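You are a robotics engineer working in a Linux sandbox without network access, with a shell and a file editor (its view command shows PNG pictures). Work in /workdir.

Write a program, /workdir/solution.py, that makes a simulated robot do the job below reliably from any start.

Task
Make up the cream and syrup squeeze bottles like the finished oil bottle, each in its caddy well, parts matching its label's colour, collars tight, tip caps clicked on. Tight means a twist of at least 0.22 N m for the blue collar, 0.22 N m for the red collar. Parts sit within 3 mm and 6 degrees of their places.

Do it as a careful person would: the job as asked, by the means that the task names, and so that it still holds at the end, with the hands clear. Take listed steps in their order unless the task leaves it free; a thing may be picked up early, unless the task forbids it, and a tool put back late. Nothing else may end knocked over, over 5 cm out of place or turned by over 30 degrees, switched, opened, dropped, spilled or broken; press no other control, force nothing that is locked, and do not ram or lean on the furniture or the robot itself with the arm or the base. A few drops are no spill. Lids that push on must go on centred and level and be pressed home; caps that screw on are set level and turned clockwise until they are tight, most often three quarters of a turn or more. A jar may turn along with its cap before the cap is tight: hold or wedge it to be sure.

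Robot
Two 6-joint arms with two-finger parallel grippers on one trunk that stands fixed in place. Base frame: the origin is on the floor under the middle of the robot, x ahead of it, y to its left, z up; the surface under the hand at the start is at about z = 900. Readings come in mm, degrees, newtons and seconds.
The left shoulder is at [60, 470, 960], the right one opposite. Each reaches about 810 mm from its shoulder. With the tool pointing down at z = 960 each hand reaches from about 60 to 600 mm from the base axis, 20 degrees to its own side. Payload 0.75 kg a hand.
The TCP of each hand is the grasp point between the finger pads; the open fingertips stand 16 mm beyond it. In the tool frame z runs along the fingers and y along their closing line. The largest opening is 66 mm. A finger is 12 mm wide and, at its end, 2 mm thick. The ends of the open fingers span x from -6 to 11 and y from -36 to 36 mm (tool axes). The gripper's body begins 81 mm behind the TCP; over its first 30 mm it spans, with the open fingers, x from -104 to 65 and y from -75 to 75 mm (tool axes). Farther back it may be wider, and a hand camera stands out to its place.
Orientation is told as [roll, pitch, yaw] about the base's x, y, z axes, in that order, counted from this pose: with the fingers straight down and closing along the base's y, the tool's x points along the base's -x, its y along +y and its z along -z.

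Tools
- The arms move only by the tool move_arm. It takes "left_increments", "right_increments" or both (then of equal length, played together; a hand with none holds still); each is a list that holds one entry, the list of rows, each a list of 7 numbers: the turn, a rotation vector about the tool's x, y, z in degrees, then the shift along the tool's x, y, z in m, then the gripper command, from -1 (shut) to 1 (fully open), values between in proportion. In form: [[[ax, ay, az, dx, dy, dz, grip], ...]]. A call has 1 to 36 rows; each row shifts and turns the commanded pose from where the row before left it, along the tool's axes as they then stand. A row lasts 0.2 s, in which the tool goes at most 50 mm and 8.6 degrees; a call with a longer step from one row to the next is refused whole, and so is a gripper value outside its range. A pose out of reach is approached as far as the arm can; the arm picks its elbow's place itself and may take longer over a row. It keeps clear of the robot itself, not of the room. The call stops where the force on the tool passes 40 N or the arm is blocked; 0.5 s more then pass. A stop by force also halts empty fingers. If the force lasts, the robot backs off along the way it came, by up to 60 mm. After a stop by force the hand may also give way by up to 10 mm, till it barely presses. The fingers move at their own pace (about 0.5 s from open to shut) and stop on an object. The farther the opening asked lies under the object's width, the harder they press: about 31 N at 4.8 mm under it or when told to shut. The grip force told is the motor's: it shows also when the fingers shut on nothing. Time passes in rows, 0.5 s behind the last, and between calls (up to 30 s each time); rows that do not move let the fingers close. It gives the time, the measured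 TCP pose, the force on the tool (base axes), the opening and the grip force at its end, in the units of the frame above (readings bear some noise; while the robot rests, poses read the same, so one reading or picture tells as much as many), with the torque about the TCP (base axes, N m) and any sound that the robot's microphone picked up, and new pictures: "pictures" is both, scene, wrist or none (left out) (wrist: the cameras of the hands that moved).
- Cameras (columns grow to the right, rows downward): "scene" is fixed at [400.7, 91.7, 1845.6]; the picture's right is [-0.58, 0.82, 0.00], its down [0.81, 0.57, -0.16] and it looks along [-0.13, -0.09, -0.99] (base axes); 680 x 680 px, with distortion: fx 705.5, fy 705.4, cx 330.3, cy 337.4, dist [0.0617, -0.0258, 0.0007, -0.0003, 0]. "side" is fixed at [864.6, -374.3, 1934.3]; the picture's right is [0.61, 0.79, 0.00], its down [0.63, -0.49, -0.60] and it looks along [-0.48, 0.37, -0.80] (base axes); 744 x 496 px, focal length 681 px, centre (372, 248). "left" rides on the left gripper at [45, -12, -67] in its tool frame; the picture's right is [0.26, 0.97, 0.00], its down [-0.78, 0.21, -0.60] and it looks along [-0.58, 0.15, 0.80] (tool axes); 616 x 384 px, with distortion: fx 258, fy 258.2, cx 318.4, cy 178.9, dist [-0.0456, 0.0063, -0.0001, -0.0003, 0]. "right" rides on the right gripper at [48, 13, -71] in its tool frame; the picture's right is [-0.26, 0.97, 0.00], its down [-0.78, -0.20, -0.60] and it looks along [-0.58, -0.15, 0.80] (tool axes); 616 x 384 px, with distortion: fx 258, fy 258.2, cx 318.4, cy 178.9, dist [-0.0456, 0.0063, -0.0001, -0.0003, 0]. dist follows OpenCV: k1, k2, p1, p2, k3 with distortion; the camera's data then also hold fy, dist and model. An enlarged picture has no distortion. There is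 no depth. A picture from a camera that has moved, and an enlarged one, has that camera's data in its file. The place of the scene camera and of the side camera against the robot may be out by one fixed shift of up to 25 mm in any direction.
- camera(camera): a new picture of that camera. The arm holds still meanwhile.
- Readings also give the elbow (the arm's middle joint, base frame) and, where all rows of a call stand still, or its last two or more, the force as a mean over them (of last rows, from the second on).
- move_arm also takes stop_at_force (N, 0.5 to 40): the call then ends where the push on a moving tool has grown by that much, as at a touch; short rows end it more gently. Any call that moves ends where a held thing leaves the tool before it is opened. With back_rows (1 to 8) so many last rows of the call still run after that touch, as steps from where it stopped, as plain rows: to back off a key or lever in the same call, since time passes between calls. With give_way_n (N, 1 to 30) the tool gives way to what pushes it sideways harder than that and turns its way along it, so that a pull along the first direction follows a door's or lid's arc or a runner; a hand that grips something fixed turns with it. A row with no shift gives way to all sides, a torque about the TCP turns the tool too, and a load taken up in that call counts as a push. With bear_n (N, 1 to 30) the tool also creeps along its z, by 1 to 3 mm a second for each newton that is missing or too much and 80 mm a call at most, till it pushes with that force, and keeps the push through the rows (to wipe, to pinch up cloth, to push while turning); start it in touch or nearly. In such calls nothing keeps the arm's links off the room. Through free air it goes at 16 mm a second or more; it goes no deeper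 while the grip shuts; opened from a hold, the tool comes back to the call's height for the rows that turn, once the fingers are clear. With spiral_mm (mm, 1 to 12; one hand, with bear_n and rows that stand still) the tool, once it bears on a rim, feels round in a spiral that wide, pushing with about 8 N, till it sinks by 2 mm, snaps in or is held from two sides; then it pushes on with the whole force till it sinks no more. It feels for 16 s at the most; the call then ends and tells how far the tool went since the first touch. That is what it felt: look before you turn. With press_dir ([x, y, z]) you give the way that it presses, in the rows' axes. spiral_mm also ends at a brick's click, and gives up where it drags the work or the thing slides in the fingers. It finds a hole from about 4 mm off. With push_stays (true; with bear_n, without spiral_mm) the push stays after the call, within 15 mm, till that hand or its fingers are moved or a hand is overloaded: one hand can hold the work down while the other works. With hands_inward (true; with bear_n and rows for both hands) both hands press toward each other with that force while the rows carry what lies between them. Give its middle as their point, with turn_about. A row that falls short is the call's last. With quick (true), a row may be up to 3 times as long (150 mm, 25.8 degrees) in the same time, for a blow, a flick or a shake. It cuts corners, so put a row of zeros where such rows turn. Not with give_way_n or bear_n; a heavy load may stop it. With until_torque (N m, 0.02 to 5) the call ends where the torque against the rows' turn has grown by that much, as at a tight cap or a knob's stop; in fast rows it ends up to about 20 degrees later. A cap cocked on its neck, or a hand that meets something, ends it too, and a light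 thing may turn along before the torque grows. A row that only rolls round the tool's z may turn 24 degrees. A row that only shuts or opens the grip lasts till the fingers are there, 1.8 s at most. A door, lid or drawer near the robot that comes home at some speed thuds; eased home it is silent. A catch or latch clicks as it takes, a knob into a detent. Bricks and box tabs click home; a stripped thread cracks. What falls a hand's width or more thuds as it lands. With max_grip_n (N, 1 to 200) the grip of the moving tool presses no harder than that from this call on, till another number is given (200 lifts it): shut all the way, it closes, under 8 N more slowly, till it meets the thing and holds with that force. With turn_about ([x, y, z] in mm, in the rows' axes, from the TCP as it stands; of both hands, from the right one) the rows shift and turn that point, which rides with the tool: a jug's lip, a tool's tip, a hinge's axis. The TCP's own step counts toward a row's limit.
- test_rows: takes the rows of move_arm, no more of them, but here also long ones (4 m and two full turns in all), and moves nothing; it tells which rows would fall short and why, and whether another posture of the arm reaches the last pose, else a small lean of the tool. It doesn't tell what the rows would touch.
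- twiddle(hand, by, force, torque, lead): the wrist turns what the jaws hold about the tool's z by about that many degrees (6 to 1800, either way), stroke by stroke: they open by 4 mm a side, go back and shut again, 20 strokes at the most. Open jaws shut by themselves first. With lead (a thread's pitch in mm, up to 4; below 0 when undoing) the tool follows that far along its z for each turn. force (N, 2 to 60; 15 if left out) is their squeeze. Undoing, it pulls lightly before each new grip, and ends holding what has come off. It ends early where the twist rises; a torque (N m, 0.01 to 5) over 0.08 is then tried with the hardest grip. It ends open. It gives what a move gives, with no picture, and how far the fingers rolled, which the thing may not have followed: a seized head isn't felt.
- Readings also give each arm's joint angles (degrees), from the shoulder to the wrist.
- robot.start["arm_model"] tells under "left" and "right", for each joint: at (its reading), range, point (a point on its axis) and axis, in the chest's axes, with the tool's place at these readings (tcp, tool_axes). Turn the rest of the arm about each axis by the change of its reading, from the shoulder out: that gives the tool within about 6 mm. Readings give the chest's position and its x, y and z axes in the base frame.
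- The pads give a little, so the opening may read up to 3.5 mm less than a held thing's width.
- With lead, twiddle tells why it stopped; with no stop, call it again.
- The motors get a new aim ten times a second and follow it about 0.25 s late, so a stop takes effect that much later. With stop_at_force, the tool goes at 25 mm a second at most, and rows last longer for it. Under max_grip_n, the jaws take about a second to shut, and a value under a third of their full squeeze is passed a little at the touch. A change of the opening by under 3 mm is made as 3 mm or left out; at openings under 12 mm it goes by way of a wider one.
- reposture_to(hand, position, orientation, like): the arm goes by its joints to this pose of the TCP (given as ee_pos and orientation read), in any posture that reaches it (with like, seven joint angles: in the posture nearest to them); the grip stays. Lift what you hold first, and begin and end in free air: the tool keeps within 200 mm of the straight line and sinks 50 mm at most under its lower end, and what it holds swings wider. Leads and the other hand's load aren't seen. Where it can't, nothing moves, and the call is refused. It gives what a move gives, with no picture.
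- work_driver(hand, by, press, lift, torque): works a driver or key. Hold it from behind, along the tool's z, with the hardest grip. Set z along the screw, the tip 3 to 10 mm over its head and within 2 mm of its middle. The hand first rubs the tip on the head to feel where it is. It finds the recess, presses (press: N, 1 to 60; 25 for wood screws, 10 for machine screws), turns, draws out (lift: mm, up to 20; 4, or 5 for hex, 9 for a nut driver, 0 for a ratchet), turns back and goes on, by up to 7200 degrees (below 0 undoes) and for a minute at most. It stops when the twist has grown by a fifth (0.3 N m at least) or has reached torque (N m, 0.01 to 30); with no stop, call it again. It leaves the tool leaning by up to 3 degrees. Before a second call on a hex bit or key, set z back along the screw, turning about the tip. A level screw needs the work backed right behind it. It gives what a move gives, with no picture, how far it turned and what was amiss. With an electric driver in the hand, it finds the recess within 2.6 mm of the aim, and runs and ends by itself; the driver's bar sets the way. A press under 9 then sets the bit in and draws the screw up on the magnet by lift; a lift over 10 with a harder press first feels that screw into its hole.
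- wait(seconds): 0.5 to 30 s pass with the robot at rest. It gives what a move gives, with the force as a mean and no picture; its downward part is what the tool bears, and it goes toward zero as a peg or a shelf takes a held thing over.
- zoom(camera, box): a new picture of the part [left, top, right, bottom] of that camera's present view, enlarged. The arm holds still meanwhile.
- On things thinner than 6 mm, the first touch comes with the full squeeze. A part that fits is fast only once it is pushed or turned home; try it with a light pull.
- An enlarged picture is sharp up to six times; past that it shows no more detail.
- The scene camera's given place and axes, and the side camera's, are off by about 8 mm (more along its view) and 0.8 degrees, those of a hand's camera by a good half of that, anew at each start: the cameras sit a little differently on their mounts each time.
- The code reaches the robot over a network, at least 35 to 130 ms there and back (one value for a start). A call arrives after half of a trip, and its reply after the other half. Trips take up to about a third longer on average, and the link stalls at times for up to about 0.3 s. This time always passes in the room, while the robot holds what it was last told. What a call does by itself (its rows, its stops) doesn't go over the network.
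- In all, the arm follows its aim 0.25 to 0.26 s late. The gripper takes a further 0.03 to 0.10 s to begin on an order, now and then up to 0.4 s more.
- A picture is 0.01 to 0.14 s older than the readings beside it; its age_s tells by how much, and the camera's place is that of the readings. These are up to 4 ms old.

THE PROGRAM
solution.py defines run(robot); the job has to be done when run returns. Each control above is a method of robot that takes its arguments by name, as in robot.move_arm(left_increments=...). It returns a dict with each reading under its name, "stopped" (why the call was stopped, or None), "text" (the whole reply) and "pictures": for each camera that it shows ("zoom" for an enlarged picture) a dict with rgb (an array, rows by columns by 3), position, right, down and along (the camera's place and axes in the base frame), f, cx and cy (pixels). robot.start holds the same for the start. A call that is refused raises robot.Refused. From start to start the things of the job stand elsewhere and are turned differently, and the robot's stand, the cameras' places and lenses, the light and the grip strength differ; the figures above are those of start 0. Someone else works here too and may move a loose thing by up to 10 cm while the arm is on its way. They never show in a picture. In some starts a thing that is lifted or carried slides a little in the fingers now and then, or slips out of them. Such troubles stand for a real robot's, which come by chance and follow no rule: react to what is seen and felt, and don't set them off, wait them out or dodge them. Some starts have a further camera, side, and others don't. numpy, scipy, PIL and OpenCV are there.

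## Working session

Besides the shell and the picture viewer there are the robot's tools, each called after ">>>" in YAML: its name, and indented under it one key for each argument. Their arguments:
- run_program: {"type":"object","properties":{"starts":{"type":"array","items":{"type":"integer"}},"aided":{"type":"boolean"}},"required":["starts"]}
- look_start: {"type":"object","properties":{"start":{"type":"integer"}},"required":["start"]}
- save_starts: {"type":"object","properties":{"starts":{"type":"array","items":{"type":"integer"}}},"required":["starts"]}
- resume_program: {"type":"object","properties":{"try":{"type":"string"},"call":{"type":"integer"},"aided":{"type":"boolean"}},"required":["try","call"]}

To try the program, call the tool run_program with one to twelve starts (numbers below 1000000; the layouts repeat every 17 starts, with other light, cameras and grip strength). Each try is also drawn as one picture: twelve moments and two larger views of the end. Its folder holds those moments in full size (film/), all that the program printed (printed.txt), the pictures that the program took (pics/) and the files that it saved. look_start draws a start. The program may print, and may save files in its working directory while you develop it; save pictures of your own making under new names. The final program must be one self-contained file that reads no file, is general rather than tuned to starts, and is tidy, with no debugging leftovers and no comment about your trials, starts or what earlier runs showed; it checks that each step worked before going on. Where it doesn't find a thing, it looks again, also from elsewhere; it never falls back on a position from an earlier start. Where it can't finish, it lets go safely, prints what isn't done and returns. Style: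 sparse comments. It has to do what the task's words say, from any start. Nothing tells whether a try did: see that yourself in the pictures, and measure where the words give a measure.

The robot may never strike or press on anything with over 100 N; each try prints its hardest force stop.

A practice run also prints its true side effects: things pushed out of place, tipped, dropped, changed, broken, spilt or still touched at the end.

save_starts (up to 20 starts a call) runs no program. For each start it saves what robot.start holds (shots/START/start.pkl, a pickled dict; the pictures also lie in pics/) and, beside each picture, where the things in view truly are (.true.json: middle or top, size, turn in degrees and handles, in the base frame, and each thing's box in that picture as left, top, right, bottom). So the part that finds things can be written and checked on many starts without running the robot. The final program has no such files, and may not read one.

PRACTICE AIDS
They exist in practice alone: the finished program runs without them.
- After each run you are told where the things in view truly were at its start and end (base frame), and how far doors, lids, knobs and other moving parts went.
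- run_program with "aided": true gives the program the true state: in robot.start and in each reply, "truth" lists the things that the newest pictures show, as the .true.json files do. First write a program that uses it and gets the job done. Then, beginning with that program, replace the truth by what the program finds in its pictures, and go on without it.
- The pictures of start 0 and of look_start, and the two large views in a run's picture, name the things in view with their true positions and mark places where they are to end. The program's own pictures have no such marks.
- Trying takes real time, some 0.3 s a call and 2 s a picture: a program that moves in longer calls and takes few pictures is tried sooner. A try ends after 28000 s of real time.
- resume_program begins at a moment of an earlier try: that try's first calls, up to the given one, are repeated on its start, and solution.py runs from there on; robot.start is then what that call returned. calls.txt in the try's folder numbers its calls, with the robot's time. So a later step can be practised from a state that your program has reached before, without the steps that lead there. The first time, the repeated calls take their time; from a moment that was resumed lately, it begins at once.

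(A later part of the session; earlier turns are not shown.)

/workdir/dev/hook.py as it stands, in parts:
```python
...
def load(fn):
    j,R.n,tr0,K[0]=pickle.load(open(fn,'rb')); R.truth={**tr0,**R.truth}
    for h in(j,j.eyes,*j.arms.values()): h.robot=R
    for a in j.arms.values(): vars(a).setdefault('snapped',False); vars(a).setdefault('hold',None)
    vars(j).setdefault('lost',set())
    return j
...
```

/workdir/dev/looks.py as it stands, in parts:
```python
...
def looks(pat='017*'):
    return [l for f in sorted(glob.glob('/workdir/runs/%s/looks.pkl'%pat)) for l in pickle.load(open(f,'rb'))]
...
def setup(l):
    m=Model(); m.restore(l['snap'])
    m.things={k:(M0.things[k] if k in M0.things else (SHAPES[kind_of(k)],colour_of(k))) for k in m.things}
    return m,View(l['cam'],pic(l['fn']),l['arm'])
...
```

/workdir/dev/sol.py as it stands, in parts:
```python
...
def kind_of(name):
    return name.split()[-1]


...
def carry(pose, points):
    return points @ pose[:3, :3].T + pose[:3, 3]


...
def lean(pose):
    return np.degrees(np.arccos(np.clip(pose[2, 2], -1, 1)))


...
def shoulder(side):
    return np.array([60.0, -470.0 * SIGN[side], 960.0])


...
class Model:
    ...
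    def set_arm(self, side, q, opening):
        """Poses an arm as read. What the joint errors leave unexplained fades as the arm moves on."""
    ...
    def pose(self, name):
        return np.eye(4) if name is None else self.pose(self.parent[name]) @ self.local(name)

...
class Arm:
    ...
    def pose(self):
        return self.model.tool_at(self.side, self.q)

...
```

```bash
cd /workdir/dev && cat > v2.py <<'EOF'
from looks import *
d='/workdir/runs/017_start208'; LG=pickle.load(open(d+'/log.pkl','rb'))
for l in looks('017_start208'):
    if l['cam']=='left' and l['held'] and 60<l['n']<335:
        m,v=setup(l); m.set_arm('left',*l['arm']); n=l['held'][0]; t=l['truth'][n]
        r=[x for k,kw,x in LG[:l['n']] if k=='move_arm'][-1]
        T=m.pose(n); ref=m.pose('caddy')[:2,3]-l['truth']['caddy']['centre'][:2]
        c=carry(T,SHAPES[kind_of(n)].middle); e=np.r_[np.array(t['centre'][:2])+ref-c[:2],t['centre'][2]-c[2]]
        u=c[:2]-shoulder('left')[:2]; u/=norm(u)
        print(l['n'],n,'q',l['arm'][0].round(1),'read',np.delete(r['left_joint angles'],2),'err rad %.1f tan %.1f z %.1f'%(e[:2]@u,np.cross(u,e[:2]),e[2]),'tilt',t['tilt'],'%.1f'%lean(T))
EOF
python3 v2.py 2>/dev/null
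```

```text
65 blue bottle q [ 40.5  35.8  55.   20.1  65.5 -44.4] read [ 40.5  35.8  55.1  20.   65.4 -44.5] err rad -0.3 tan 0.4 z 0.5 tilt 1 0.5
80 blue nozzle q [ 28.3  -3.7 122.   29.8  40.6 -57.7] read [ 28.4  -3.6 122.1  29.7  40.5 -57.8] err rad -0.2 tan -2.1 z 0.3 tilt 0 0.2
82 blue nozzle q [47.  16.8 69.7 -3.  62.5 -2.2] read [47.  16.8 69.8 -3.  62.5 -2.3] err rad -0.1 tan -0.9 z -0.0 tilt 0 0.5
84 blue nozzle q [47.1 33.2 44.1 -2.9 71.6 -2.2] read [47.1 33.1 44.2 -2.9 71.5 -2.3] err rad 0.4 tan -0.3 z 0.4 tilt 1 0.4
86 blue nozzle q [47.  32.7 46.9 -2.9 69.4 -2.2] read [47.  32.6 47.1 -2.9 69.3 -2.2] err rad -0.2 tan 0.4 z -0.4 tilt 0 0.2
91 blue nozzle q [47.  31.6 52.2 -2.9 65.3 -2.4] read [47.  31.6 52.3 -2.9 65.3 -2.5] err rad 0.0 tan -0.3 z 0.2 tilt 0 0.2
106 blue collar q [57.5 17.4 96.1 -2.7 36.  -2.7] read [57.6 17.4 96.1 -2.7 36.  -2.7] err rad 2.2 tan -0.4 z 0.6 tilt 0 0.1
108 blue collar q [46.9 18.7 60.6 -2.8 70.5 -2.2] read [46.9 18.6 60.7 -2.8 70.5 -2.3] err rad 0.1 tan -1.5 z -0.1 tilt 0 0.1
110 blue collar q [46.9 39.8 25.5 -2.6 84.4 -2.4] read [46.9 39.6 25.5 -2.6 84.3 -2.5] err rad -2.7 tan 0.1 z -2.2 tilt 0 0.3
115 blue collar q [46.9 33.4 46.1 -3.  70.2 -1.8] read [47.  33.3 46.3 -3.1 70.1 -1.9] err rad 0.7 tan -0.1 z 1.2 tilt 0 0.2
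120 blue collar q [47.  32.3 50.9 -2.8 66.5 -2.6] read [47.  32.3 51.  -2.8 66.5 -2.7] err rad 0.1 tan 0.1 z 0.5 tilt 0 0.3
123 blue collar q [47.1 38.9 28.  -2.7 83.  -2. ] read [47.1 38.6 28.7 -2.7 82.7 -2.1] err rad -2.6 tan -0.1 z -2.4 tilt 1 0.1
126 blue collar q [46.9 34.  46.1 -2.7 70.1 -2.5] read [46.9 34.  46.1 -2.7 70.1 -2.6] err rad 0.8 tan 0.4 z 1.3 tilt 1 0.5
131 blue collar q [46.9 32.4 50.8 -2.5 66.  -2.5] read [46.9 32.3 51.  -2.5 65.9 -2.6] err rad -0.7 tan 0.2 z 0.4 tilt 0 0.5
134 blue collar q [46.9 40.5 25.  -2.9 84.2 -2.4] read [47.  40.5 25.1 -2.9 84.2 -2.5] err rad -3.4 tan -0.4 z -2.0 tilt 0 0.6
137 blue collar q [46.9 34.  46.2 -2.5 70.2 -2.2] read [46.9 34.  46.4 -2.5 70.1 -2.3] err rad 0.0 tan 0.4 z 0.5 tilt 1 0.9
142 blue collar q [47.  32.8 50.2 -2.7 66.3 -2.2] read [47.  32.8 50.3 -2.7 66.2 -2.3] err rad -1.1 tan -0.1 z 0.3 tilt 2 0.5
146 blue collar q [ 59.2  10.2 105.5 -34.6  40.7  50.4] read [ 59.2  10.2 105.5 -34.6  40.7  50.3] err rad -0.5 tan -1.1 z 0.3 tilt 1 0.4
161 blue collar q [ 54.9   9.7 107.6 -20.   34.5  25.1] read [ 54.9   9.7 107.6 -19.9  34.5  25. ] err rad 0.9 tan -0.4 z 1.0 tilt 0 0.5
163 blue collar q [47.1 17.7 63.  -2.9 68.7 -1.8] read [47.1 17.6 63.1 -2.9 68.7 -2. ] err rad 0.9 tan -0.7 z -0.2 tilt 0 0.3
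165 blue collar q [46.8 37.4 30.8 -2.8 81.2 -2.5] read [46.9 37.3 30.9 -2.8 81.3 -2.6] err rad -1.0 tan -0.3 z -0.8 tilt 0 0.4
168 blue collar q [47.  32.5 48.6 -2.8 68.2 -2.3] read [47.  32.5 48.7 -2.8 68.2 -2.4] err rad 0.6 tan 0.0 z 1.0 tilt 0 0.3
173 blue collar q [46.9 31.6 53.5 -2.6 64.4 -2.4] read [46.9 31.6 53.6 -2.6 64.3 -2.5] err rad -0.3 tan -0.3 z -0.2 tilt 0 0.3
297 blue cap q [ 23.5 -11.9 133.3  32.7  38.6 -62.4] read [ 23.5 -11.8 133.4  32.6  38.6 -62.5] err rad -0.8 tan -1.1 z 0.3 tilt 0 0.3
299 blue cap q [46.9 18.1 61.6 -2.6 70.1 -3. ] read [46.9 18.1 61.7 -2.6 70.  -3. ] err rad 1.0 tan 0.4 z 0.6 tilt 0 0.2
301 blue cap q [47.4 41.  25.  -3.2 85.4 -2.2] read [47.4 40.5 26.  -3.2 85.5 -2.3] err rad 4.7 tan 1.1 z 29.5 tilt 2 1.5
305 blue cap q [47.4 39.6 28.4 -3.  83.2 -2.2] read [47.4 39.5 28.6 -3.1 83.2 -2.3] err rad 0.5 tan 0.7 z 0.1 tilt 2 0.4
309 blue cap q [47.3 37.1 33.9 -2.9 79.6 -2.3] read [47.3 37.  34.3 -2.9 79.4 -2.4] err rad 1.1 tan 0.6 z 1.0 tilt 2 0.8
312 blue cap q [47.3 43.5 19.1 -2.8 90.  -2.5] read [47.3 43.  19.9 -2.8 89.5 -2.5] err rad -5.1 tan 0.1 z -3.5 tilt 3 1.1
317 blue cap q [47.3 43.8 18.9 -2.8 87.9 -2.5] read [47.3 43.7 19.3 -2.8 87.7 -2.5] err rad -5.3 tan 0.3 z -3.4 tilt 2 0.1
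323 blue cap q [47.2 37.5 33.6 -2.8 78.  -2.3] read [47.2 37.4 33.9 -2.8 77.9 -2.4] err rad 0.9 tan 0.5 z 0.6 tilt 0 0.9
327 blue cap q [47.3 36.8 30.3 -2.8 81.8 -2.4] read [47.3 36.6 31.2 -2.8 81.3 -2.4] err rad -3.9 tan 0.8 z -10.2 tilt 1 1.2
331 blue cap q [47.3 36.  33.8 -2.5 79.6 -2.4] read [47.3 35.9 34.1 -2.6 79.5 -2.5] err rad 0.9 tan 0.9 z 0.0 tilt 1 1.2
```

```bash
cd /workdir; ls; ls parts dev tools runs; wc -l parts/*; cat build.sh; cat tools/res.sh; cat tools/sum.sh
```

```text
bak
build.sh
dev
parts
pics
runs
shots
solution.py
start0
tools
view
dev:
G.json
G0.json
__pycache__
arm.pkl
base.py
cal0.pkl
cal1.pkl
cal10.pkl
cal11.pkl
cal12.pkl
cal13.pkl
cal14.pkl
cal15.pkl
cal16.pkl
cal2.pkl
cal3.pkl
cal4.pkl
cal5.pkl
cal6.pkl
cal7.pkl
cal8.pkl
cal9.pkl
coll.py
data.py
dbg.py
fake.py
g1.py
g2.py
g3.py
g4.py
g5.py
g6.py
g7.py
g8.py
geo.py
hook.py
k1.py
k2.py
k3.py
k4.py
k5.py
lab.py
lag.npy
log12.pkl
looks.py
replay.py
res.pkl
sol.py
st.pkl
st0.pkl
stair.pkl
t1.py
t10.py
t11.py
t12.py
t13.py
t14.py
t15.py
t16.py
t2.py
t3.py
t4.py
t5.py
t6.py
t7.py
t8.py
t9.py
v1.py
v2.py

parts:
a_geometry.py
b_model.py
c_vision.py
d_eyes.py
e_motion.py
f_plan.py
g_job.py
h_job.py

runs:
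002_start0
003_start0
004_start0
004_start12
004_start16
004_start3
005_start0
005_start12
005_start16
005_start3
006_start2
007_start0
008_start0
009_start0
010_start0
011_start0
012_start102
012_start103
012_start104
012_start105
012_start106
012_start107
012_start108
012_start109
012_start110
013_start111
013_start112
013_start113
013_start114
013_start115
013_start116
013_start117
013_start118
014_start0
015_start0
016_start0
017_start205
017_start206
017_start208
017_start214
017_start215
017_start219

tools:
__pycache__
boxpnp.py
lay.py
mont.py
plot.py
res.sh
sum.sh
  161 parts/a_geometry.py
  137 parts/b_model.py
  354 parts/c_vision.py
  158 parts/d_eyes.py
  261 parts/e_motion.py
  147 parts/f_plan.py
  288 parts/g_job.py
  167 parts/h_job.py
 1673 total
#!/bin/sh
cd /workdir && cat parts/[a-z]_*.py > dev/sol.py
#!/bin/sh
# res.sh [checkpoint file]: point solution.py at the dev build
if [ -n "$1" ]; then echo "import sys; sys.path.insert(0,'/workdir/dev')
import hook
run=hook.resume('/workdir/runs/$1')" > /workdir/solution.py
else echo "import sys; sys.path.insert(0,'/workdir/dev')
import hook
run=hook.wrap_run()" > /workdir/solution.py; fi
/workdir/build.sh
#!/bin/sh
# sum.sh NNN: the notable lines of each try of a batch
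for d in /workdir/runs/$1*; do echo "--- $(basename $d)"; grep -E '!!|TROUBLE|CRASH|retrace|end real' $d/log.txt | sed "s/left joints allow[^]]*\]//; s/right joints allow[^]]*\]//" | grep -v 'heard: snap' | cut -c1-${2:-200}; echo "snaps $(grep -c 'heard: snap' $d/log.txt) plans $(grep '== transfer' $d/log.txt | sed -E "s/.*transfer (.)[a-z]* (..)[a-z]* .*'cost': ([0-9]*).*'side': '(.).*'tilt': ([0-9]*).*'spot': (.).*/\1\2:\4\5c\3\6/; s/N$//" | tr '\n' ' ')"; done
```

```bash
cd /workdir; cat parts/a_geometry.py parts/b_model.py
```

```text
"""Makes up the cream and syrup squeeze bottles in their caddy wells.

Units are mm, degrees and newtons; poses are 4 x 4 matrices. One Kalman filter holds the errors of
the arms and cameras and the places of the things, and is corrected by their outlines in pictures.
"""
import itertools
import re
from types import SimpleNamespace

import cv2
import numpy as np
from scipy.signal import fftconvolve
from scipy.spatial.transform import Rotation

inv, norm = np.linalg.inv, np.linalg.norm
RANDOM = np.random.default_rng(0)

TABLE = 900.0
SIGN = {'left': -1, 'right': 1}
PLAIN, RED, BLUE, GREEN, DARK = range(5)


def kind_of(name):
    return name.split()[-1]


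def colour_of(name):
    return {'red': RED, 'blue': BLUE, 'green': GREEN}.get(name.split()[0], PLAIN)


# ---------------------------------------------------------------- geometry

def shift(x=0.0, y=0.0, z=0.0):
    pose = np.eye(4)
    pose[:3, 3] = x, y, z
    return pose


def turn(axis, angle):
    i, j = {'x': (1, 2), 'y': (2, 0), 'z': (0, 1)}[axis]
    pose = np.eye(4)
    pose[i, i] = pose[j, j] = np.cos(np.radians(angle))
    pose[j, i] = np.sin(np.radians(angle))
    pose[i, j] = -pose[j, i]
    return pose


def swung(yaw, pitch):
    """Rotation matrices for a turn about z followed by one about the new y, in radians."""
    cy, sy, cp, sp = np.cos(yaw), np.sin(yaw), np.cos(pitch), np.sin(pitch)
    return np.stack([cy * cp, -sy, cy * sp, sy * cp, cy, sy * sp, -sp, 0 * sp, cp], -1).reshape(np.shape(yaw) + (3, 3))


def carry(pose, points):
    return points @ pose[:3, :3].T + pose[:3, 3]


def wrap(angle, period=360.0):
    return (angle + period / 2) % period - period / 2


def bearing(vector):
    return np.degrees(np.arctan2(vector[1], vector[0]))


def lean(pose):
    return np.degrees(np.arccos(np.clip(pose[2, 2], -1, 1)))


def turn_between(a, b):
    return Rotation.from_matrix(a[:3, :3].T @ b[:3, :3]).as_rotvec(degrees=True)


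def on_table(x, y, yaw=0.0):
    return shift(x, y, TABLE) @ turn('z', yaw)


def ring(z, half_x, half_y=None, corner=None, x=0.0, y=0.0):
    """A rounded rectangle at height z; a circle if only half_x is given."""
    half_y, corner = half_y or half_x, corner or half_x
    angles = np.radians(np.add.outer(np.arange(4) * 90, np.linspace(0, 90, 11)).ravel())
    quadrants = np.repeat([[1, 1], [-1, 1], [-1, -1], [1, -1]], 11, axis=0)
    flat = quadrants * [half_x - corner, half_y - corner] + corner * np.c_[np.cos(angles), np.sin(angles)]
    return np.c_[flat + [x, y], np.full(len(flat), z)]


class Shape:
    """A stack of rings. Painted sections bear the thing's colour; marks are rims of holes in its top."""

    def __init__(self, levels, painted=None, creases=(), marks=()):
        self.rings = np.array([ring(*level) for level in levels])
        self.marks = [ring(*mark) for mark in marks]
        self.creases = list(creases)
        low, high = self.rings[:-1], self.rings[1:]
        normals = np.cross(np.roll(high, -1, 1) - low, high - np.roll(low, -1, 1))
        for j in range(1, normals.shape[1] + 1):
            j %= normals.shape[1]
            flat = norm(normals[:, j], axis=1) < 1e-6
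            normals[flat, j] = normals[flat, j - 1]
        self.normals = normals / norm(normals, axis=2, keepdims=True)
        self.offsets = (self.normals * low).sum(2)
        self.solid = solid = np.flatnonzero(high[:, 0, 2] > low[:, 0, 2])
        ends = np.tile([[0, 0, -1.0], [0, 0, 1.0]], (len(solid), 1, 1))
        self.planes = np.concatenate([self.normals[solid], ends], axis=1)
        self.limits = np.c_[self.offsets[solid], -low[solid, 0, 2], high[solid, 0, 2]]
        self.painted = np.array([painted is None or k in painted for k in solid])
        points = self.rings.reshape(-1, 3)
        self.middle = (points.min(0) + points.max(0)) / 2
        self.radius = norm(points - self.middle, axis=1).max()
        self.height = points[:, 2].max()

    def edges(self, eye):
        """End points of the silhouette, crease and mark segments as seen from eye."""
        count = self.rings.shape[1]
        faces = np.vstack([np.full(count, eye[2] < self.rings[0, 0, 2]), self.normals @ eye > self.offsets,
                           np.full(count, eye[2] > self.height)])
        level = faces[1:] != faces[:-1]
        for k in self.creases:
            level[k] |= faces[k] | faces[k + 1]
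        upright = faces[1:-1] != np.roll(faces[1:-1], 1, 1)
        marks = self.marks if eye[2] > self.height else []
        starts = [self.rings[level], self.rings[:-1][upright]] + marks
        ends = [np.roll(self.rings, -1, 1)[level], self.rings[1:][upright]] + [np.roll(m, -1, 0) for m in marks]
        return np.concatenate(starts), np.concatenate(ends)

    def cast(self, eye, rays, grow):
        """Distance along each unit ray to the shape (inf for a miss), and whether paint is hit."""
        depth, paint = np.full(len(rays), np.inf), np.zeros(len(rays), bool)
        near = norm(np.cross(self.middle - eye, rays), axis=1) < self.radius + grow
        if near.any():
            slope = np.einsum('nj,kfj->nkf', rays[near], self.planes, optimize=True) + 1e-12
            reach = (self.limits + grow - self.planes @ eye) / slope
            enter = np.where(slope < 0, reach, -np.inf).max(2)
            leave = np.where(slope > 0, reach, np.inf).min(2)
            hits = np.where((enter < leave) & (leave > 0), enter, np.inf)
            depth[near], paint[near] = hits.min(1), self.painted[hits.argmin(1)]
        return depth, paint


def finger_shape(side, levels):
    return Shape([(z, (x1 - x0) / 2, (y1 - y0) / 2, 0.05, (x0 + x1) / 2, side * (y0 + y1) / 2)
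                  for z, x0, x1, y0, y1 in levels])


WELL_X, CADDY_TOP = 48.0, 35.5
BODY = [(0, 20.9, 20.9, 8.0), (2.9, 23.57, 23.57, 9.5), (51.6, 23.57, 23.57, 9.5), (87.4, 23.57, 23.57, 9.5),
        (97.3, 23.3, 23.3, 9.5), (101.9, 21.8, 21.8, 12.9), (108.8, 15.2), (108.8, 14.3)]
SHAPES = {
    'caddy': Shape([(1.8, 91.9, 41.9, 6), (CADDY_TOP, 91.9, 41.9, 6)], painted=(), creases=[1],
                   marks=[(CADDY_TOP, 24.37, 24.37, 0.3, x) for x in (-WELL_X, WELL_X)]),
    'bottle': Shape(BODY + [(123.9, 14.3)], painted=[2], creases=[2, 3], marks=[(123.9, 12.0)]),
    'nozzle': Shape([(0, 9.9), (8.6, 9.9), (8.6, 14.08), (10.8, 14.08), (10.8, 8), (25.1, 8), (36.7, 3.34),
                     (46.4, 3.33), (49.7, 2.2)]),
    'collar': Shape([(0, 19.24), (15, 19.24), (15.8, 17.8)], marks=[(15.8, 9.08)]),
    'cap': Shape([(0, 7.4), (15.5, 7.4), (17.8, 6)]),
    'oil': Shape(BODY + [(113.2, 14.3), (113.2, 19.24), (128.2, 19.24), (129, 17.8), (129, 8), (140, 8),
                         (151.8, 3.4), (151.8, 7.4), (167.3, 7.4), (169.6, 6)],
                 painted=[2, *range(8, 17)], creases=[2, 3]),
}
FINGER_TIP = [(-20, -14.48, 15.52, 3.49, 17.83), (16.1, -1.64, 8.22, -0.09, 1.99)]
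FINGER_ROOT = [(-81, -30, 28, 0, 38), (-50, -28, 28, 1, 37), (-19, -15, 17, 2.5, 19.5)]


# ---------------------------------------------------------------- kinematics and state estimate

UPPER_ARM, ELBOW_OFFSET, FOREARM, HAND = 300.0, 59.55, 300.0, 200.0


def shoulder(side):
    return np.array([60.0, -470.0 * SIGN[side], 960.0])


def links(side, q):
    s = SIGN[side]
    return [turn('z', s * q[0]), turn('y', q[1]), shift(ELBOW_OFFSET, 0, UPPER_ARM) @ turn('y', q[2]),
            shift(z=FOREARM) @ turn('z', s * q[3]), turn('y', q[4]), turn('z', s * q[5])]


def forward(side, q):
    return np.linalg.multi_dot([shift(*shoulder(side)), *links(side, q), shift(z=HAND)])


def inverse(side, poses):
    """Joint angles for one pose or an array of them, with the arm stretched toward those out of reach."""
    wrist = poses[..., :3, 3] - HAND * poses[..., :3, 2] - shoulder(side)
    span, upper = norm(wrist, axis=-1), np.hypot(UPPER_ARM, ELBOW_OFFSET)
    swing = np.arctan2(wrist[..., 1], wrist[..., 0])
    slope = np.arccos(wrist[..., 2] / span)
    a = np.arccos(np.clip((upper ** 2 + span ** 2 - FOREARM ** 2) / (2 * upper * span), -1, 1))
    b = np.arccos(np.clip((FOREARM ** 2 + span ** 2 - upper ** 2) / (2 * FOREARM * span), -1, 1))
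    bend, s = np.arctan2(ELBOW_OFFSET, UPPER_ARM), SIGN[side]
    rest = np.swapaxes(swung(swing, slope + b), -1, -2) @ poses[..., :3, :3]
    return np.degrees(np.stack([
        s * swing, slope - a - bend, a + b + bend, s * np.arctan2(rest[..., 1, 2], rest[..., 0, 2]),
        np.arccos(np.clip(rest[..., 2, 2], -1, 1)), s * np.arctan2(rest[..., 2, 1], -rest[..., 2, 0])], -1))


def variance(spread):
    return np.diag(np.r_[np.radians(spread[:3]), spread[3:]] ** 2)


class Model:
    """A tree of frames, each with a nominal pose in its parent and a small estimated error."""

    WOBBLE = (0.12, 0.12, 0.12, 0.4, 0.4, 0.4)

    def __init__(self):
        self.parent, self.nominal, self.slot, self.things, self.joints = {}, {}, {}, {}, {}
        self.x, self.P = np.zeros(0), np.zeros((0, 0))

    def put(self, name, parent, nominal, spread):
        """Places a frame anew; spread is the standard error of its three turns and three shifts."""
        if name not in self.slot:
            self.slot[name] = slice(len(self.x), len(self.x) + 6)
            self.x, self.P = np.pad(self.x, (0, 6)), np.pad(self.P, (0, 6))
        i = self.slot[name]
        self.parent[name], self.nominal[name] = parent, nominal
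        self.x[i] = self.P[i] = self.P[:, i] = 0
        self.loosen(name, spread)

    def loosen(self, name, spread):
        i = self.slot[name]
        self.P[i, i] += variance(spread)

    def snapshot(self):
        return {key: value.copy() for key, value in vars(self).items()}

    def restore(self, snapshot):
        vars(self).update({key: value.copy() for key, value in snapshot.items()})

    def add_thing(self, name, parent, nominal, spread):
        self.things[name] = SHAPES[kind_of(name)], colour_of(name)
        self.put(name, parent, nominal, spread)

    def add_arm(self, side, mount):
        self.put(side + ' base', None, shift(*shoulder(side)), (0.5, 0.5, 0.1, 7, 4, 3))
        parent = side + ' base'
        for k, (axis, error) in enumerate(zip((2, 1, 1, 2, 1, 2), (0.7, 0.6, 0.6, 3.2, 2.5, 2.8))):
            spread = np.array([0.05, 0.05, 0.05, 0.5, 0.5, 0.5])
            spread[axis] = error
            self.put(f'{side} {k}', parent, np.eye(4), spread)
            parent = f'{side} {k}'
        self.put(side + ' tool', parent, shift(z=HAND), self.WOBBLE)
        self.put(side, side + ' tool', mount, (0.5, 0.5, 0.5, 3.5, 3.5, 9))
        for sign in (-1, 1):
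            for part, levels in (('finger', FINGER_TIP), ('knuckle', FINGER_ROOT)):
                name = f'{side} {part} {sign}'
                self.put(name, side + ' tool', np.eye(4), (0, 0, 0, 0.05, 0.15, 0.05))
                self.things[name] = finger_shape(sign, levels), DARK

    def set_arm(self, side, q, opening):
        """Poses an arm as read. What the joint errors leave unexplained fades as the arm moves on."""
        keep = np.exp(-norm(q - self.joints.get(side, q)) / 40)
        i = self.slot[side + ' tool']
        self.x[i] *= keep
        self.P[i] *= keep
        self.P[:, i] *= keep
        self.P[i, i] += (1 - keep ** 2) * variance(self.WOBBLE)
        self.joints[side] = q
        for k, link in enumerate(links(side, q)):
            self.nominal[f'{side} {k}'] = link
        for sign, part in itertools.product((-1, 1), ('finger', 'knuckle')):
            self.nominal[f'{side} {part} {sign}'] = shift(y=sign * opening / 2)

    def error(self, name):
        x = self.x[self.slot[name]]
        pose = shift(*x[3:])
        pose[:3, :3] = cv2.Rodrigues(x[:3])[0]
        return pose

    def local(self, name):
        return self.nominal[name] @ self.error(name)

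    def pose(self, name):
        return np.eye(4) if name is None else self.pose(self.parent[name]) @ self.local(name)

    def jacobian(self, name):
        """How the frame's twist about the origin depends on the state."""
        jacobian, pose = np.zeros((6, len(self.x))), self.pose(name)
        while name is not None:
            axes, before = pose[:3, :3], pose @ inv(self.error(name))
            jacobian[:, self.slot[name]] = np.block(
                [[axes, np.zeros((3, 3))], [np.cross(pose[:3, 3], axes.T).T, before[:3, :3]]])
            pose, name = before @ inv(self.nominal[name]), self.parent[name]
        return jacobian

    def tool_at(self, side, q):
        pose = self.pose(side + ' base')
        for k, link in enumerate(links(side, q)):
            pose = pose @ link @ self.error(f'{side} {k}')
        return pose @ self.local(side + ' tool')

    def joints_for(self, side, pose):
        """The joint readings at which the tool truly has this pose."""
        q = ideal = inverse(side, pose)
        for _ in range(4):
            q = q + ideal - inverse(side, self.tool_at(side, q))
        return q
```

```bash
cd /workdir; cat parts/c_vision.py
```

```text
# ---------------------------------------------------------------- vision

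GRID_STEP = 3.0
GRID = np.stack(np.meshgrid(np.arange(200, 700, GRID_STEP), np.arange(-630, 630, GRID_STEP)), -1)


def ramp(value, low, high):
    return np.clip((value - low) / (high - low), 0, 1)


def picture_pose(picture):
    pose = shift(*picture['position'])
    pose[:3, :3] = Rotation.from_matrix(np.c_[picture['right'], picture['down'], picture['along']]).as_matrix()
    return pose


class View:
    """An undistorted picture with its colour maps, balanced on the counter (white), which fills a wide view.

    For a hand camera, arm holds the joint angles and the opening.
    """

    def __init__(self, camera, picture, arm=None, white=None):
        self.camera, self.arm, self.f = camera, arm, picture['f']
        self.centre = np.array([picture['cx'], picture['cy']]) - 0.5
        self.image = picture['rgb'].astype(np.float32)
        self.size = np.array(self.image.shape[1::-1])
        if 'dist' in picture:
            ideal = np.array([[self.f, 0, self.centre[0]], [0, self.f, self.centre[1]], [0, 0, 1]])
            real = ideal.copy()
            real[1, 1] = picture.get('fy', self.f)
            grid = cv2.initUndistortRectifyMap(real, np.array(picture['dist'], float), None, ideal,
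                                               tuple(map(int, self.size)), cv2.CV_32FC1)
            self.image = cv2.remap(self.image, *grid, cv2.INTER_LINEAR, borderMode=cv2.BORDER_REPLICATE)
        log = np.log(cv2.GaussianBlur(self.image, (0, 0), 0.6) + 12)
        grey, bright, hue = log.mean(2), log.max(2), log[..., ::2] - log[..., 1:2]
        usable = bright < max(np.log(257), np.percentile(bright, 20))
        self.white = np.median(hue[usable & (grey >= np.median(grey[usable]))], 0) if white is None else white
        warm, cold = np.moveaxis(hue - self.white, 2, 0)
        self.maps = np.stack([
            grey,
            ramp(warm, 0.2, 0.45) * ramp(cold / np.maximum(warm, 0.1), -0.55, -0.3),
            ramp(cold - warm, 0.22, 0.55) * ramp(cold, 0.1, 0.25),
            ramp(-warm, 0.1, 0.27) * ramp(-cold, 0.03, 0.25),
            ramp(np.percentile(bright, 85) - bright, 0.3, 1.0)]).astype(np.float32)

    def project(self, points):
        return points[..., :2] / points[..., 2:] * self.f + self.centre

    def rays(self, pixels):
        rays = np.c_[(pixels - self.centre) / self.f, np.ones(len(pixels))]
        return rays / norm(rays, axis=1, keepdims=True)

    def shows(self, pixels, margin=5):
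        return ((pixels > margin) & (pixels < self.size - 1 - margin)).all(-1)

    def blurred(self, sigma):
        return np.stack([cv2.GaussianBlur(layer, (0, 0), sigma) for layer in self.maps])

    def contrast(self, maps, pixels, across, channel):
        """How well edges show at pixels: their colour on the inner side only, or any step for plain ones."""
        def value(where):
            u, v = np.moveaxis(np.clip(np.rint(where), 0, self.size - 1).astype(int), -1, 0)
            return maps[channel, v, u]
        step = value(pixels - across) - value(pixels + across)
        return np.where(channel == PLAIN, np.minimum(abs(step) * 2, 0.5), step) * self.shows(pixels, 0)


def trace(bodies, rays, grow=0.0):
    """Depth and colour of the first body on each ray; bodies are (shape, colour, camera pose in the shape)."""
    depth, colours = np.full(len(rays), np.inf), np.zeros(len(rays), int)
    for shape, colour, camera in bodies:
        hit, paint = shape.cast(camera[:3, 3], rays @ camera[:3, :3].T, grow)
        nearer = hit < depth
        depth[nearer], colours[nearer] = hit[nearer], colour * paint[nearer]
    return depth, colours


def outline(view, body, others, count=110):
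    """Points along a body's visible edges, with normals that point away from its colour."""
    shape, colour, camera = body
    starts, ends = (carry(inv(camera), points) for points in shape.edges(camera[:3, 3]))
    ahead = np.minimum(starts[:, 2], ends[:, 2]) > 15
    starts, ends = starts[ahead], ends[ahead]
    steps = view.project(ends) - view.project(starts)
    lengths = np.r_[0, np.cumsum(np.minimum(norm(steps, axis=1), 600))]
    gap = np.clip(lengths[-1] / count, 2, 14)
    marks = np.arange(gap / 2, lengths[-1], gap)
    k = np.searchsorted(lengths, marks) - 1
    points = starts[k] + (ends - starts)[k] * ((marks - lengths[k]) / np.diff(lengths)[k])[:, None]
    pixels, normals = view.project(points), steps[k] @ [[0, 1], [-1, 0]] / norm(steps[k], axis=1, keepdims=True)
    rays, distance = view.rays(pixels), norm(points, axis=1)
    seen = view.shows(pixels)
    if seen.any():
        seen[seen] = trace([body], rays[seen], -0.15)[0] > distance[seen] - 0.3
        seen[seen] = trace(others, rays[seen], 0.25)[0] > distance[seen] - 1.5
    if seen.sum() < 6:
        return None
    points, pixels, normals = points[seen], pixels[seen], normals[seen]
    offset = normals * np.maximum(0.6, 0.4 * view.f / points[:, 2:])
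    inner, outer = trace([body] + others, view.rays(np.r_[pixels - offset, pixels + offset]))[1].reshape(2, -1)
    normals[(outer == colour) & (inner != colour)] *= -1
    channel = np.where((inner == colour) != (outer == colour), colour, PLAIN)
    return SimpleNamespace(points=points, pixels=pixels, normals=normals, channel=channel,
                           share=seen.mean(), scale=view.f / points[:, 2].mean())


def pixel_motion(view, camera, points):
    """How the pixels of points (camera frame) move with a twist of their body about the base's origin."""
    by_point = view.f / points[:, 2, None, None] * np.concatenate(
        [np.tile(np.eye(2), (len(points), 1, 1)), -points[:, :2, None] / points[:, 2, None, None]], axis=2)
    by_shift = by_point @ camera[:3, :3].T
    return np.concatenate([np.cross(carry(camera, points)[:, None], by_shift), by_shift], axis=2)


def pin(model, view, name, spread):
    """Ties a thing, to within spread, to the place in the view where the model now has it."""
    camera = model.pose(view.camera)
    point = carry(inv(camera) @ model.pose(name), model.things[name][0].middle)
    rows = pixel_motion(view, camera, point[None])[0] @ (model.jacobian(name) - model.jacobian(view.camera))
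    cross = model.P @ rows.T
    model.P = model.P - cross @ inv(rows @ cross + np.eye(2) * (spread * view.f / point[2]) ** 2) @ cross.T


def find_edges(view, line, window):
    """Offset along each normal to the likeliest edge within the window, and whether there is one."""
    steps = np.arange(-window - 1.5, window + 1.51, 0.5)
    grid = line.pixels[:, None] + line.normals[:, None] * steps[:, None]
    along = line.normals @ [[0, 1], [-1, 0]]
    profile = sum(cv2.remap(view.image, (grid + k * along[:, None]).astype(np.float32), None, cv2.INTER_LINEAR,
                            borderMode=cv2.BORDER_REPLICATE) for k in (-1.2, 0, 1.2)) / 3
    slope = norm(profile[:, 4:] - profile[:, :-4], axis=2)
    before, here, after, steps = slope[:, :-2], slope[:, 1:-1], slope[:, 2:], steps[3:-3]
    match = view.contrast(view.maps, grid[:, 3:-3], 2.5 * line.normals[:, None], line.channel[:, None])
    weight = np.where(line.channel[:, None] == PLAIN, (abs(steps) <= 4) * np.exp(-(steps / min(window, 4)) ** 2),
                      (0.2 + np.maximum(match, 0)) * np.exp(-(steps / window) ** 2))
    score = ((here >= after) & (here > before)) * np.minimum(here, 70) * weight
    best = np.arange(len(score)), score.argmax(1)
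    bend = np.minimum((before - 2 * here + after)[best], -1e-6)
    return steps[best[1]] + np.clip(0.25 * (before - after)[best] / bend, -0.5, 0.5), score[best] > 6


class Fit:
    """Fits the outlines of some things to one view, from coarse to fine, and corrects the model by them."""

    def __init__(self, model, view, names):
        self.model, self.view, self.names = model, view, list(names)
        if view.arm:
            model.set_arm(view.camera, *view.arm)
        self.prior, self.covariance, self.lines = model.x.copy(), model.P, {}

    def draw(self):
        model, view = self.model, self.view
        camera, motion = model.pose(view.camera), model.jacobian(view.camera)
        bodies = visible_bodies(model, view)
        self.lines = {}
        for name in self.names:
            line = name in bodies and outline(view, bodies[name], [b for n, b in bodies.items() if n != name])
            if line:
                line.motion = pixel_motion(view, camera, line.points) @ (model.jacobian(name) - motion)
                self.lines[name] = line
        return bool(self.lines)

    def stacked(self, field):
        return np.concatenate([getattr(line, field) for line in self.lines.values()])

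    def solve(self, offsets, weights, tolerance):
        """One robust Gauss-Newton step that moves the outline points by offsets along their normals."""
        model = self.model
        rows = np.einsum('ni,nij->nj', self.stacked('normals'), self.stacked('motion'))
        wanted = offsets + rows @ (model.x - self.prior)
        misses = offsets
        for _ in range(4):
            weighted = rows.T * (weights / (1 + (misses / tolerance) ** 2) ** 2)
            self.covariance = np.linalg.solve(np.eye(len(model.x)) + model.P @ (weighted @ rows), model.P)
            change = self.covariance @ (weighted @ wanted)
            misses = wanted - rows @ change
        model.x, self.surprise = self.prior + change, change @ weighted @ misses

    def modes(self):
        """The chief ways in which the outlines may be displaced, one standard error each, and how far they are."""
        motion = self.stacked('motion').reshape(-1, len(self.prior))
        values, vectors = np.linalg.eigh(self.model.P)
        errors = np.sqrt(np.maximum(values, 1e-12))
        left, sizes, right = np.linalg.svd(motion @ vectors * errors, full_matrices=False)
        return (left * sizes)[:, :7].T.reshape(7, -1, 2), right[:7] @ ((self.model.x - self.prior) @ vectors / errors)

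    def search(self, limit):
        """Random search for the displacement under which the outlines show best; gives the range searched."""
        modes, gone = self.modes()
        sizes = np.sqrt((modes ** 2).sum(2).mean(1)) + 1e-9
        limit = min(limit, sizes[0])
        if limit < 1.2:
            return limit
        widths = np.minimum(limit / sizes, 1)
        pick = RANDOM.permutation(modes.shape[1])[:220]
        pixels, normals, channel = (self.stacked(field)[pick] for field in ('pixels', 'normals', 'channel'))
        mean, covariance = np.zeros(len(modes)), 1.5 * np.diag(widths ** 2)
        for count, fineness in ((1500, 3), (400, 4), (400, 6), (400, 8)):
            blur = np.clip(norm(widths * sizes) / fineness, 0.8, 12)
            tries = RANDOM.multivariate_normal(mean, covariance, count)
            moved = pixels + np.tensordot(tries, modes[:, pick], 1)
            score = self.view.contrast(self.view.blurred(blur), moved, (0.7 + blur) * normals, channel).mean(1)
            best = tries[np.argsort(0.003 * ((gone + tries) ** 2).sum(1) - score)[:20]]
            mean, covariance = best.mean(0), 1.3 * np.cov(best.T) + 0.003 * np.diag(widths ** 2)
        offsets = (np.tensordot(best[:5].mean(0), modes, 1) * self.stacked('normals')).sum(1)
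        self.solve(offsets, np.full(len(offsets), 100 / len(offsets) / blur ** 2), np.inf)
        return limit

    def refine(self, window):
        offsets, weights = [], []
        for line in self.lines.values():
            offset, found = find_edges(self.view, line, window)
            close = found & (abs(offset) < max(0.9, 0.35 * line.scale))
            tinted = line.channel != PLAIN
            tint = self.view.contrast(self.view.maps, line.pixels, np.clip(line.scale, 1.5, 4) * line.normals,
                                      line.channel)
            line.quality = (close.sum() + 2 * (close & (tint > 0.3))[tinted].sum()) / (len(close) + 2 * tinted.sum())
            offsets.append(offset)
            weights.append(found * min(1, 25 / len(found)) / (0.35 ** 2 + (0.1 * line.scale) ** 2))
        self.solve(np.concatenate(offsets), np.concatenate(weights), max(1.0, window / 2))

    def run(self):
        """Returns, for each thing in view, the share of its outline that was found."""
        limit, windows = np.inf, [4, 2.5, 2]
        while limit > 3 and self.draw():
            limit = self.search(limit) / 3
            windows = [9, 6, 4, 4, 2.5, 2] if limit > 1.5 else windows
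        for window in windows:
            if self.draw():
                self.refine(window)
        return {name: line.quality - max(self.surprise - 22, 0) / 35 for name, line in self.lines.items()}

    def accept(self):
        self.model.P = (self.covariance + self.covariance.T) / 2

    def reject(self):
        self.model.x = self.prior


def visible_bodies(model, view):
    camera, bodies = model.pose(view.camera), {}
    for name, (shape, colour) in model.things.items():
        if colour != DARK or name.startswith(view.camera):
            pose = inv(model.pose(name)) @ camera
            middle = carry(inv(pose), shape.middle)
            if (abs(middle[:2]) < (middle[2] + 2 * shape.radius) * (abs(view.centre - view.size / 2) + view.size / 2)
                    / view.f + shape.radius).all():
                bodies[name] = shape, colour, pose
    return bodies


def coloured_silhouette(shape, corners, eye, size):
    """Draws a shape from its rings' pixels: 1 where it is coloured, 2 where a bottle's filling may be."""
    mask = np.zeros(size[::-1], np.uint8)
    first = shape.painted.argmax()
    for k in np.argsort(-norm(shape.rings[shape.solid].mean(1) - eye, axis=1)):
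        hull = cv2.convexHull(np.rint(16 * corners[shape.solid[k]:shape.solid[k] + 2]).astype(np.int32).reshape(-1, 2))
        cv2.fillConvexPoly(mask, hull, 2 if k < first else int(shape.painted[k]), shift=4)
    return mask


def match_silhouette(view, layer, camera, shape, pose):
    """Slides a thing's silhouette over the colour map near this pose; gives the best score and pose."""
    points = carry(inv(camera) @ pose, shape.rings)
    if points[..., 2].min() < 15:
        return 0, pose
    pixels = view.project(points)
    low, span = pixels.min((0, 1)), np.ptp(pixels, axis=(0, 1))
    zoom, rim, reach = 40 / span.max(), 4, 16
    size = np.ceil(span * zoom).astype(int) + 2 * rim + 1
    mask = coloured_silhouette(shape, (pixels - low) * zoom + rim, carry(inv(pose), camera[:3, 3]), size)
    inside = mask == 1
    around = (cv2.dilate(np.uint8(inside), np.ones((2 * rim + 1,) * 2)) > 0) & (mask == 0)
    if inside.sum() < 30:
        return 0, pose
    window = cv2.warpAffine(layer, np.c_[zoom * np.eye(2), rim + reach - zoom * low], tuple(size + 2 * reach))
    scores = cv2.matchTemplate(window, np.float32(inside / inside.sum() - around / around.sum()), cv2.TM_CCORR)
    _, score, _, corner = cv2.minMaxLoc(scores)
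    middle = carry(pose, shape.middle)
    pixel = view.project(carry(inv(camera), middle)) + (np.array(corner) - reach) / zoom
    ray = camera[:3, :3] @ view.rays(pixel[None])[0]
    return score, shift(*camera[:3, 3] + ray * (middle[2] - camera[2, 3]) / min(ray[2], -0.05) - middle) @ pose


def unexplained(model, view, colour, ignored=()):
    """The map of a colour, without the places where known things show."""
    free = np.ones(view.size[::-1], np.uint8)
    for name, (shape, _, camera) in visible_bodies(model, view).items():
        if name not in ignored:
            points = carry(inv(camera), shape.rings)
            points[..., 2] = np.maximum(points[..., 2], 5)
            pixels = np.rint(view.project(points)).astype(np.int32)
            for k in shape.solid:
                cv2.fillConvexPoly(free, cv2.convexHull(pixels[k:k + 2].reshape(-1, 2)), 0)
    return view.maps[colour] * cv2.erode(free, np.ones((3, 3)))


def from_above(view, layer, camera, height):
    """A map redrawn on GRID at a height over the counter."""
    points = carry(inv(camera), np.dstack([GRID, np.full(GRID.shape[:2], TABLE + height)]))
    points[..., 2] = np.maximum(points[..., 2], 1)
    return cv2.remap(layer, view.project(points).astype(np.float32), None, cv2.INTER_LINEAR)


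def peaks(response, least, count):
    tops = np.argwhere((response == cv2.dilate(response, np.ones((7, 7)))) & (response > least))
    return [tuple(top) for top in tops[np.argsort(-response[tuple(tops.T)])[:count]]]


def part_candidates(view, layer, camera, shape, rests):
    """Scores and poses of a coloured thing on the counter, best first; rests are the ways it may lie."""
    plan = from_above(view, layer, camera, carry(rests[0], shape.middle)[2])
    sigma = shape.rings[..., 1].max() / 4
    found = []
    for top in peaks(cv2.GaussianBlur(plan, (0, 0), sigma) - 0.8 * cv2.GaussianBlur(plan, (0, 0), 2 * sigma), 0.06, 10):
        tries = [on_table(*GRID[top] - carry(rest, shape.middle)[:2]) @ rest for rest in rests]
        _, pose = max((match_silhouette(view, layer, camera, shape, pose) for pose in tries), key=lambda m: m[0])
        score, pose = match_silhouette(view, layer, camera, shape, pose)
        if score > 0.5 and all(norm(pose[:3, 3] - other[:3, 3]) > 8 for _, other in found):
            found.append((score, pose))
    return sorted(found, key=lambda m: -m[0])


def caddy_candidates(view, camera):
    """Scores and poses at which the picture's edges run along the rims of the caddy's top."""
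    plan = from_above(view, cv2.GaussianBlur(view.maps[PLAIN], (0, 0), 0.8), camera, CADDY_TOP)
    slope = cv2.Sobel(plan, -1, 1, 0) + 1j * cv2.Sobel(plan, -1, 0, 1)
    field = slope ** 2 / (abs(slope) ** 2 + 0.15)
    rims = np.array([SHAPES['caddy'].rings[-1], *SHAPES['caddy'].marks]) @ [1, 1j, 0]
    sides = (np.roll(rims, -1, 1) - rims).ravel()
    points = rims.ravel() + np.linspace(0, 1, 100)[:, None] * sides
    weights = np.conj(1j * sides) ** 2 / np.maximum(abs(sides), 1e-6) / abs(sides).sum() / len(points)
    yaws, scores = np.arange(0, 180, 4), []
    for spin in np.exp(1j * np.radians(yaws)):
        cells, kernel = np.rint(points * spin / GRID_STEP) + 35 + 35j, np.zeros((71, 71), complex)
        np.add.at(kernel, (cells.imag.astype(int), cells.real.astype(int)), weights / spin ** 2)
        scores.append(fftconvolve(field, kernel, 'same').real)
    best = np.max(scores, 0)
    return [(best[top], on_table(*GRID[top], yaws[np.argmax(scores, 0)[top]])) for top in peaks(best, 0.2, 3)]


def bare_spots(view, camera, front):
    """Well separated spots on bare counter beyond x = front, those nearest to the middle of the work first."""
    bare = from_above(view, 1 - view.maps[1:].max(0), camera, 0) > 0.6
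    room = cv2.distanceTransform(np.pad(np.uint8(bare), 1), cv2.DIST_L2, 3)[1:-1, 1:-1] * GRID_STEP
    merit, spots = np.minimum(room, 70) - norm((GRID - [370, 0]) * [0.3, 0.1], axis=2), []
    merit[(room < 35) | (GRID[..., 0] < front)] = -np.inf
    while merit.max() > -np.inf and len(spots) < 20:
        spots.append(GRID.reshape(-1, 2)[merit.argmax()])
        merit[norm(GRID - spots[-1], axis=2) < 50] = -np.inf
    return spots
```

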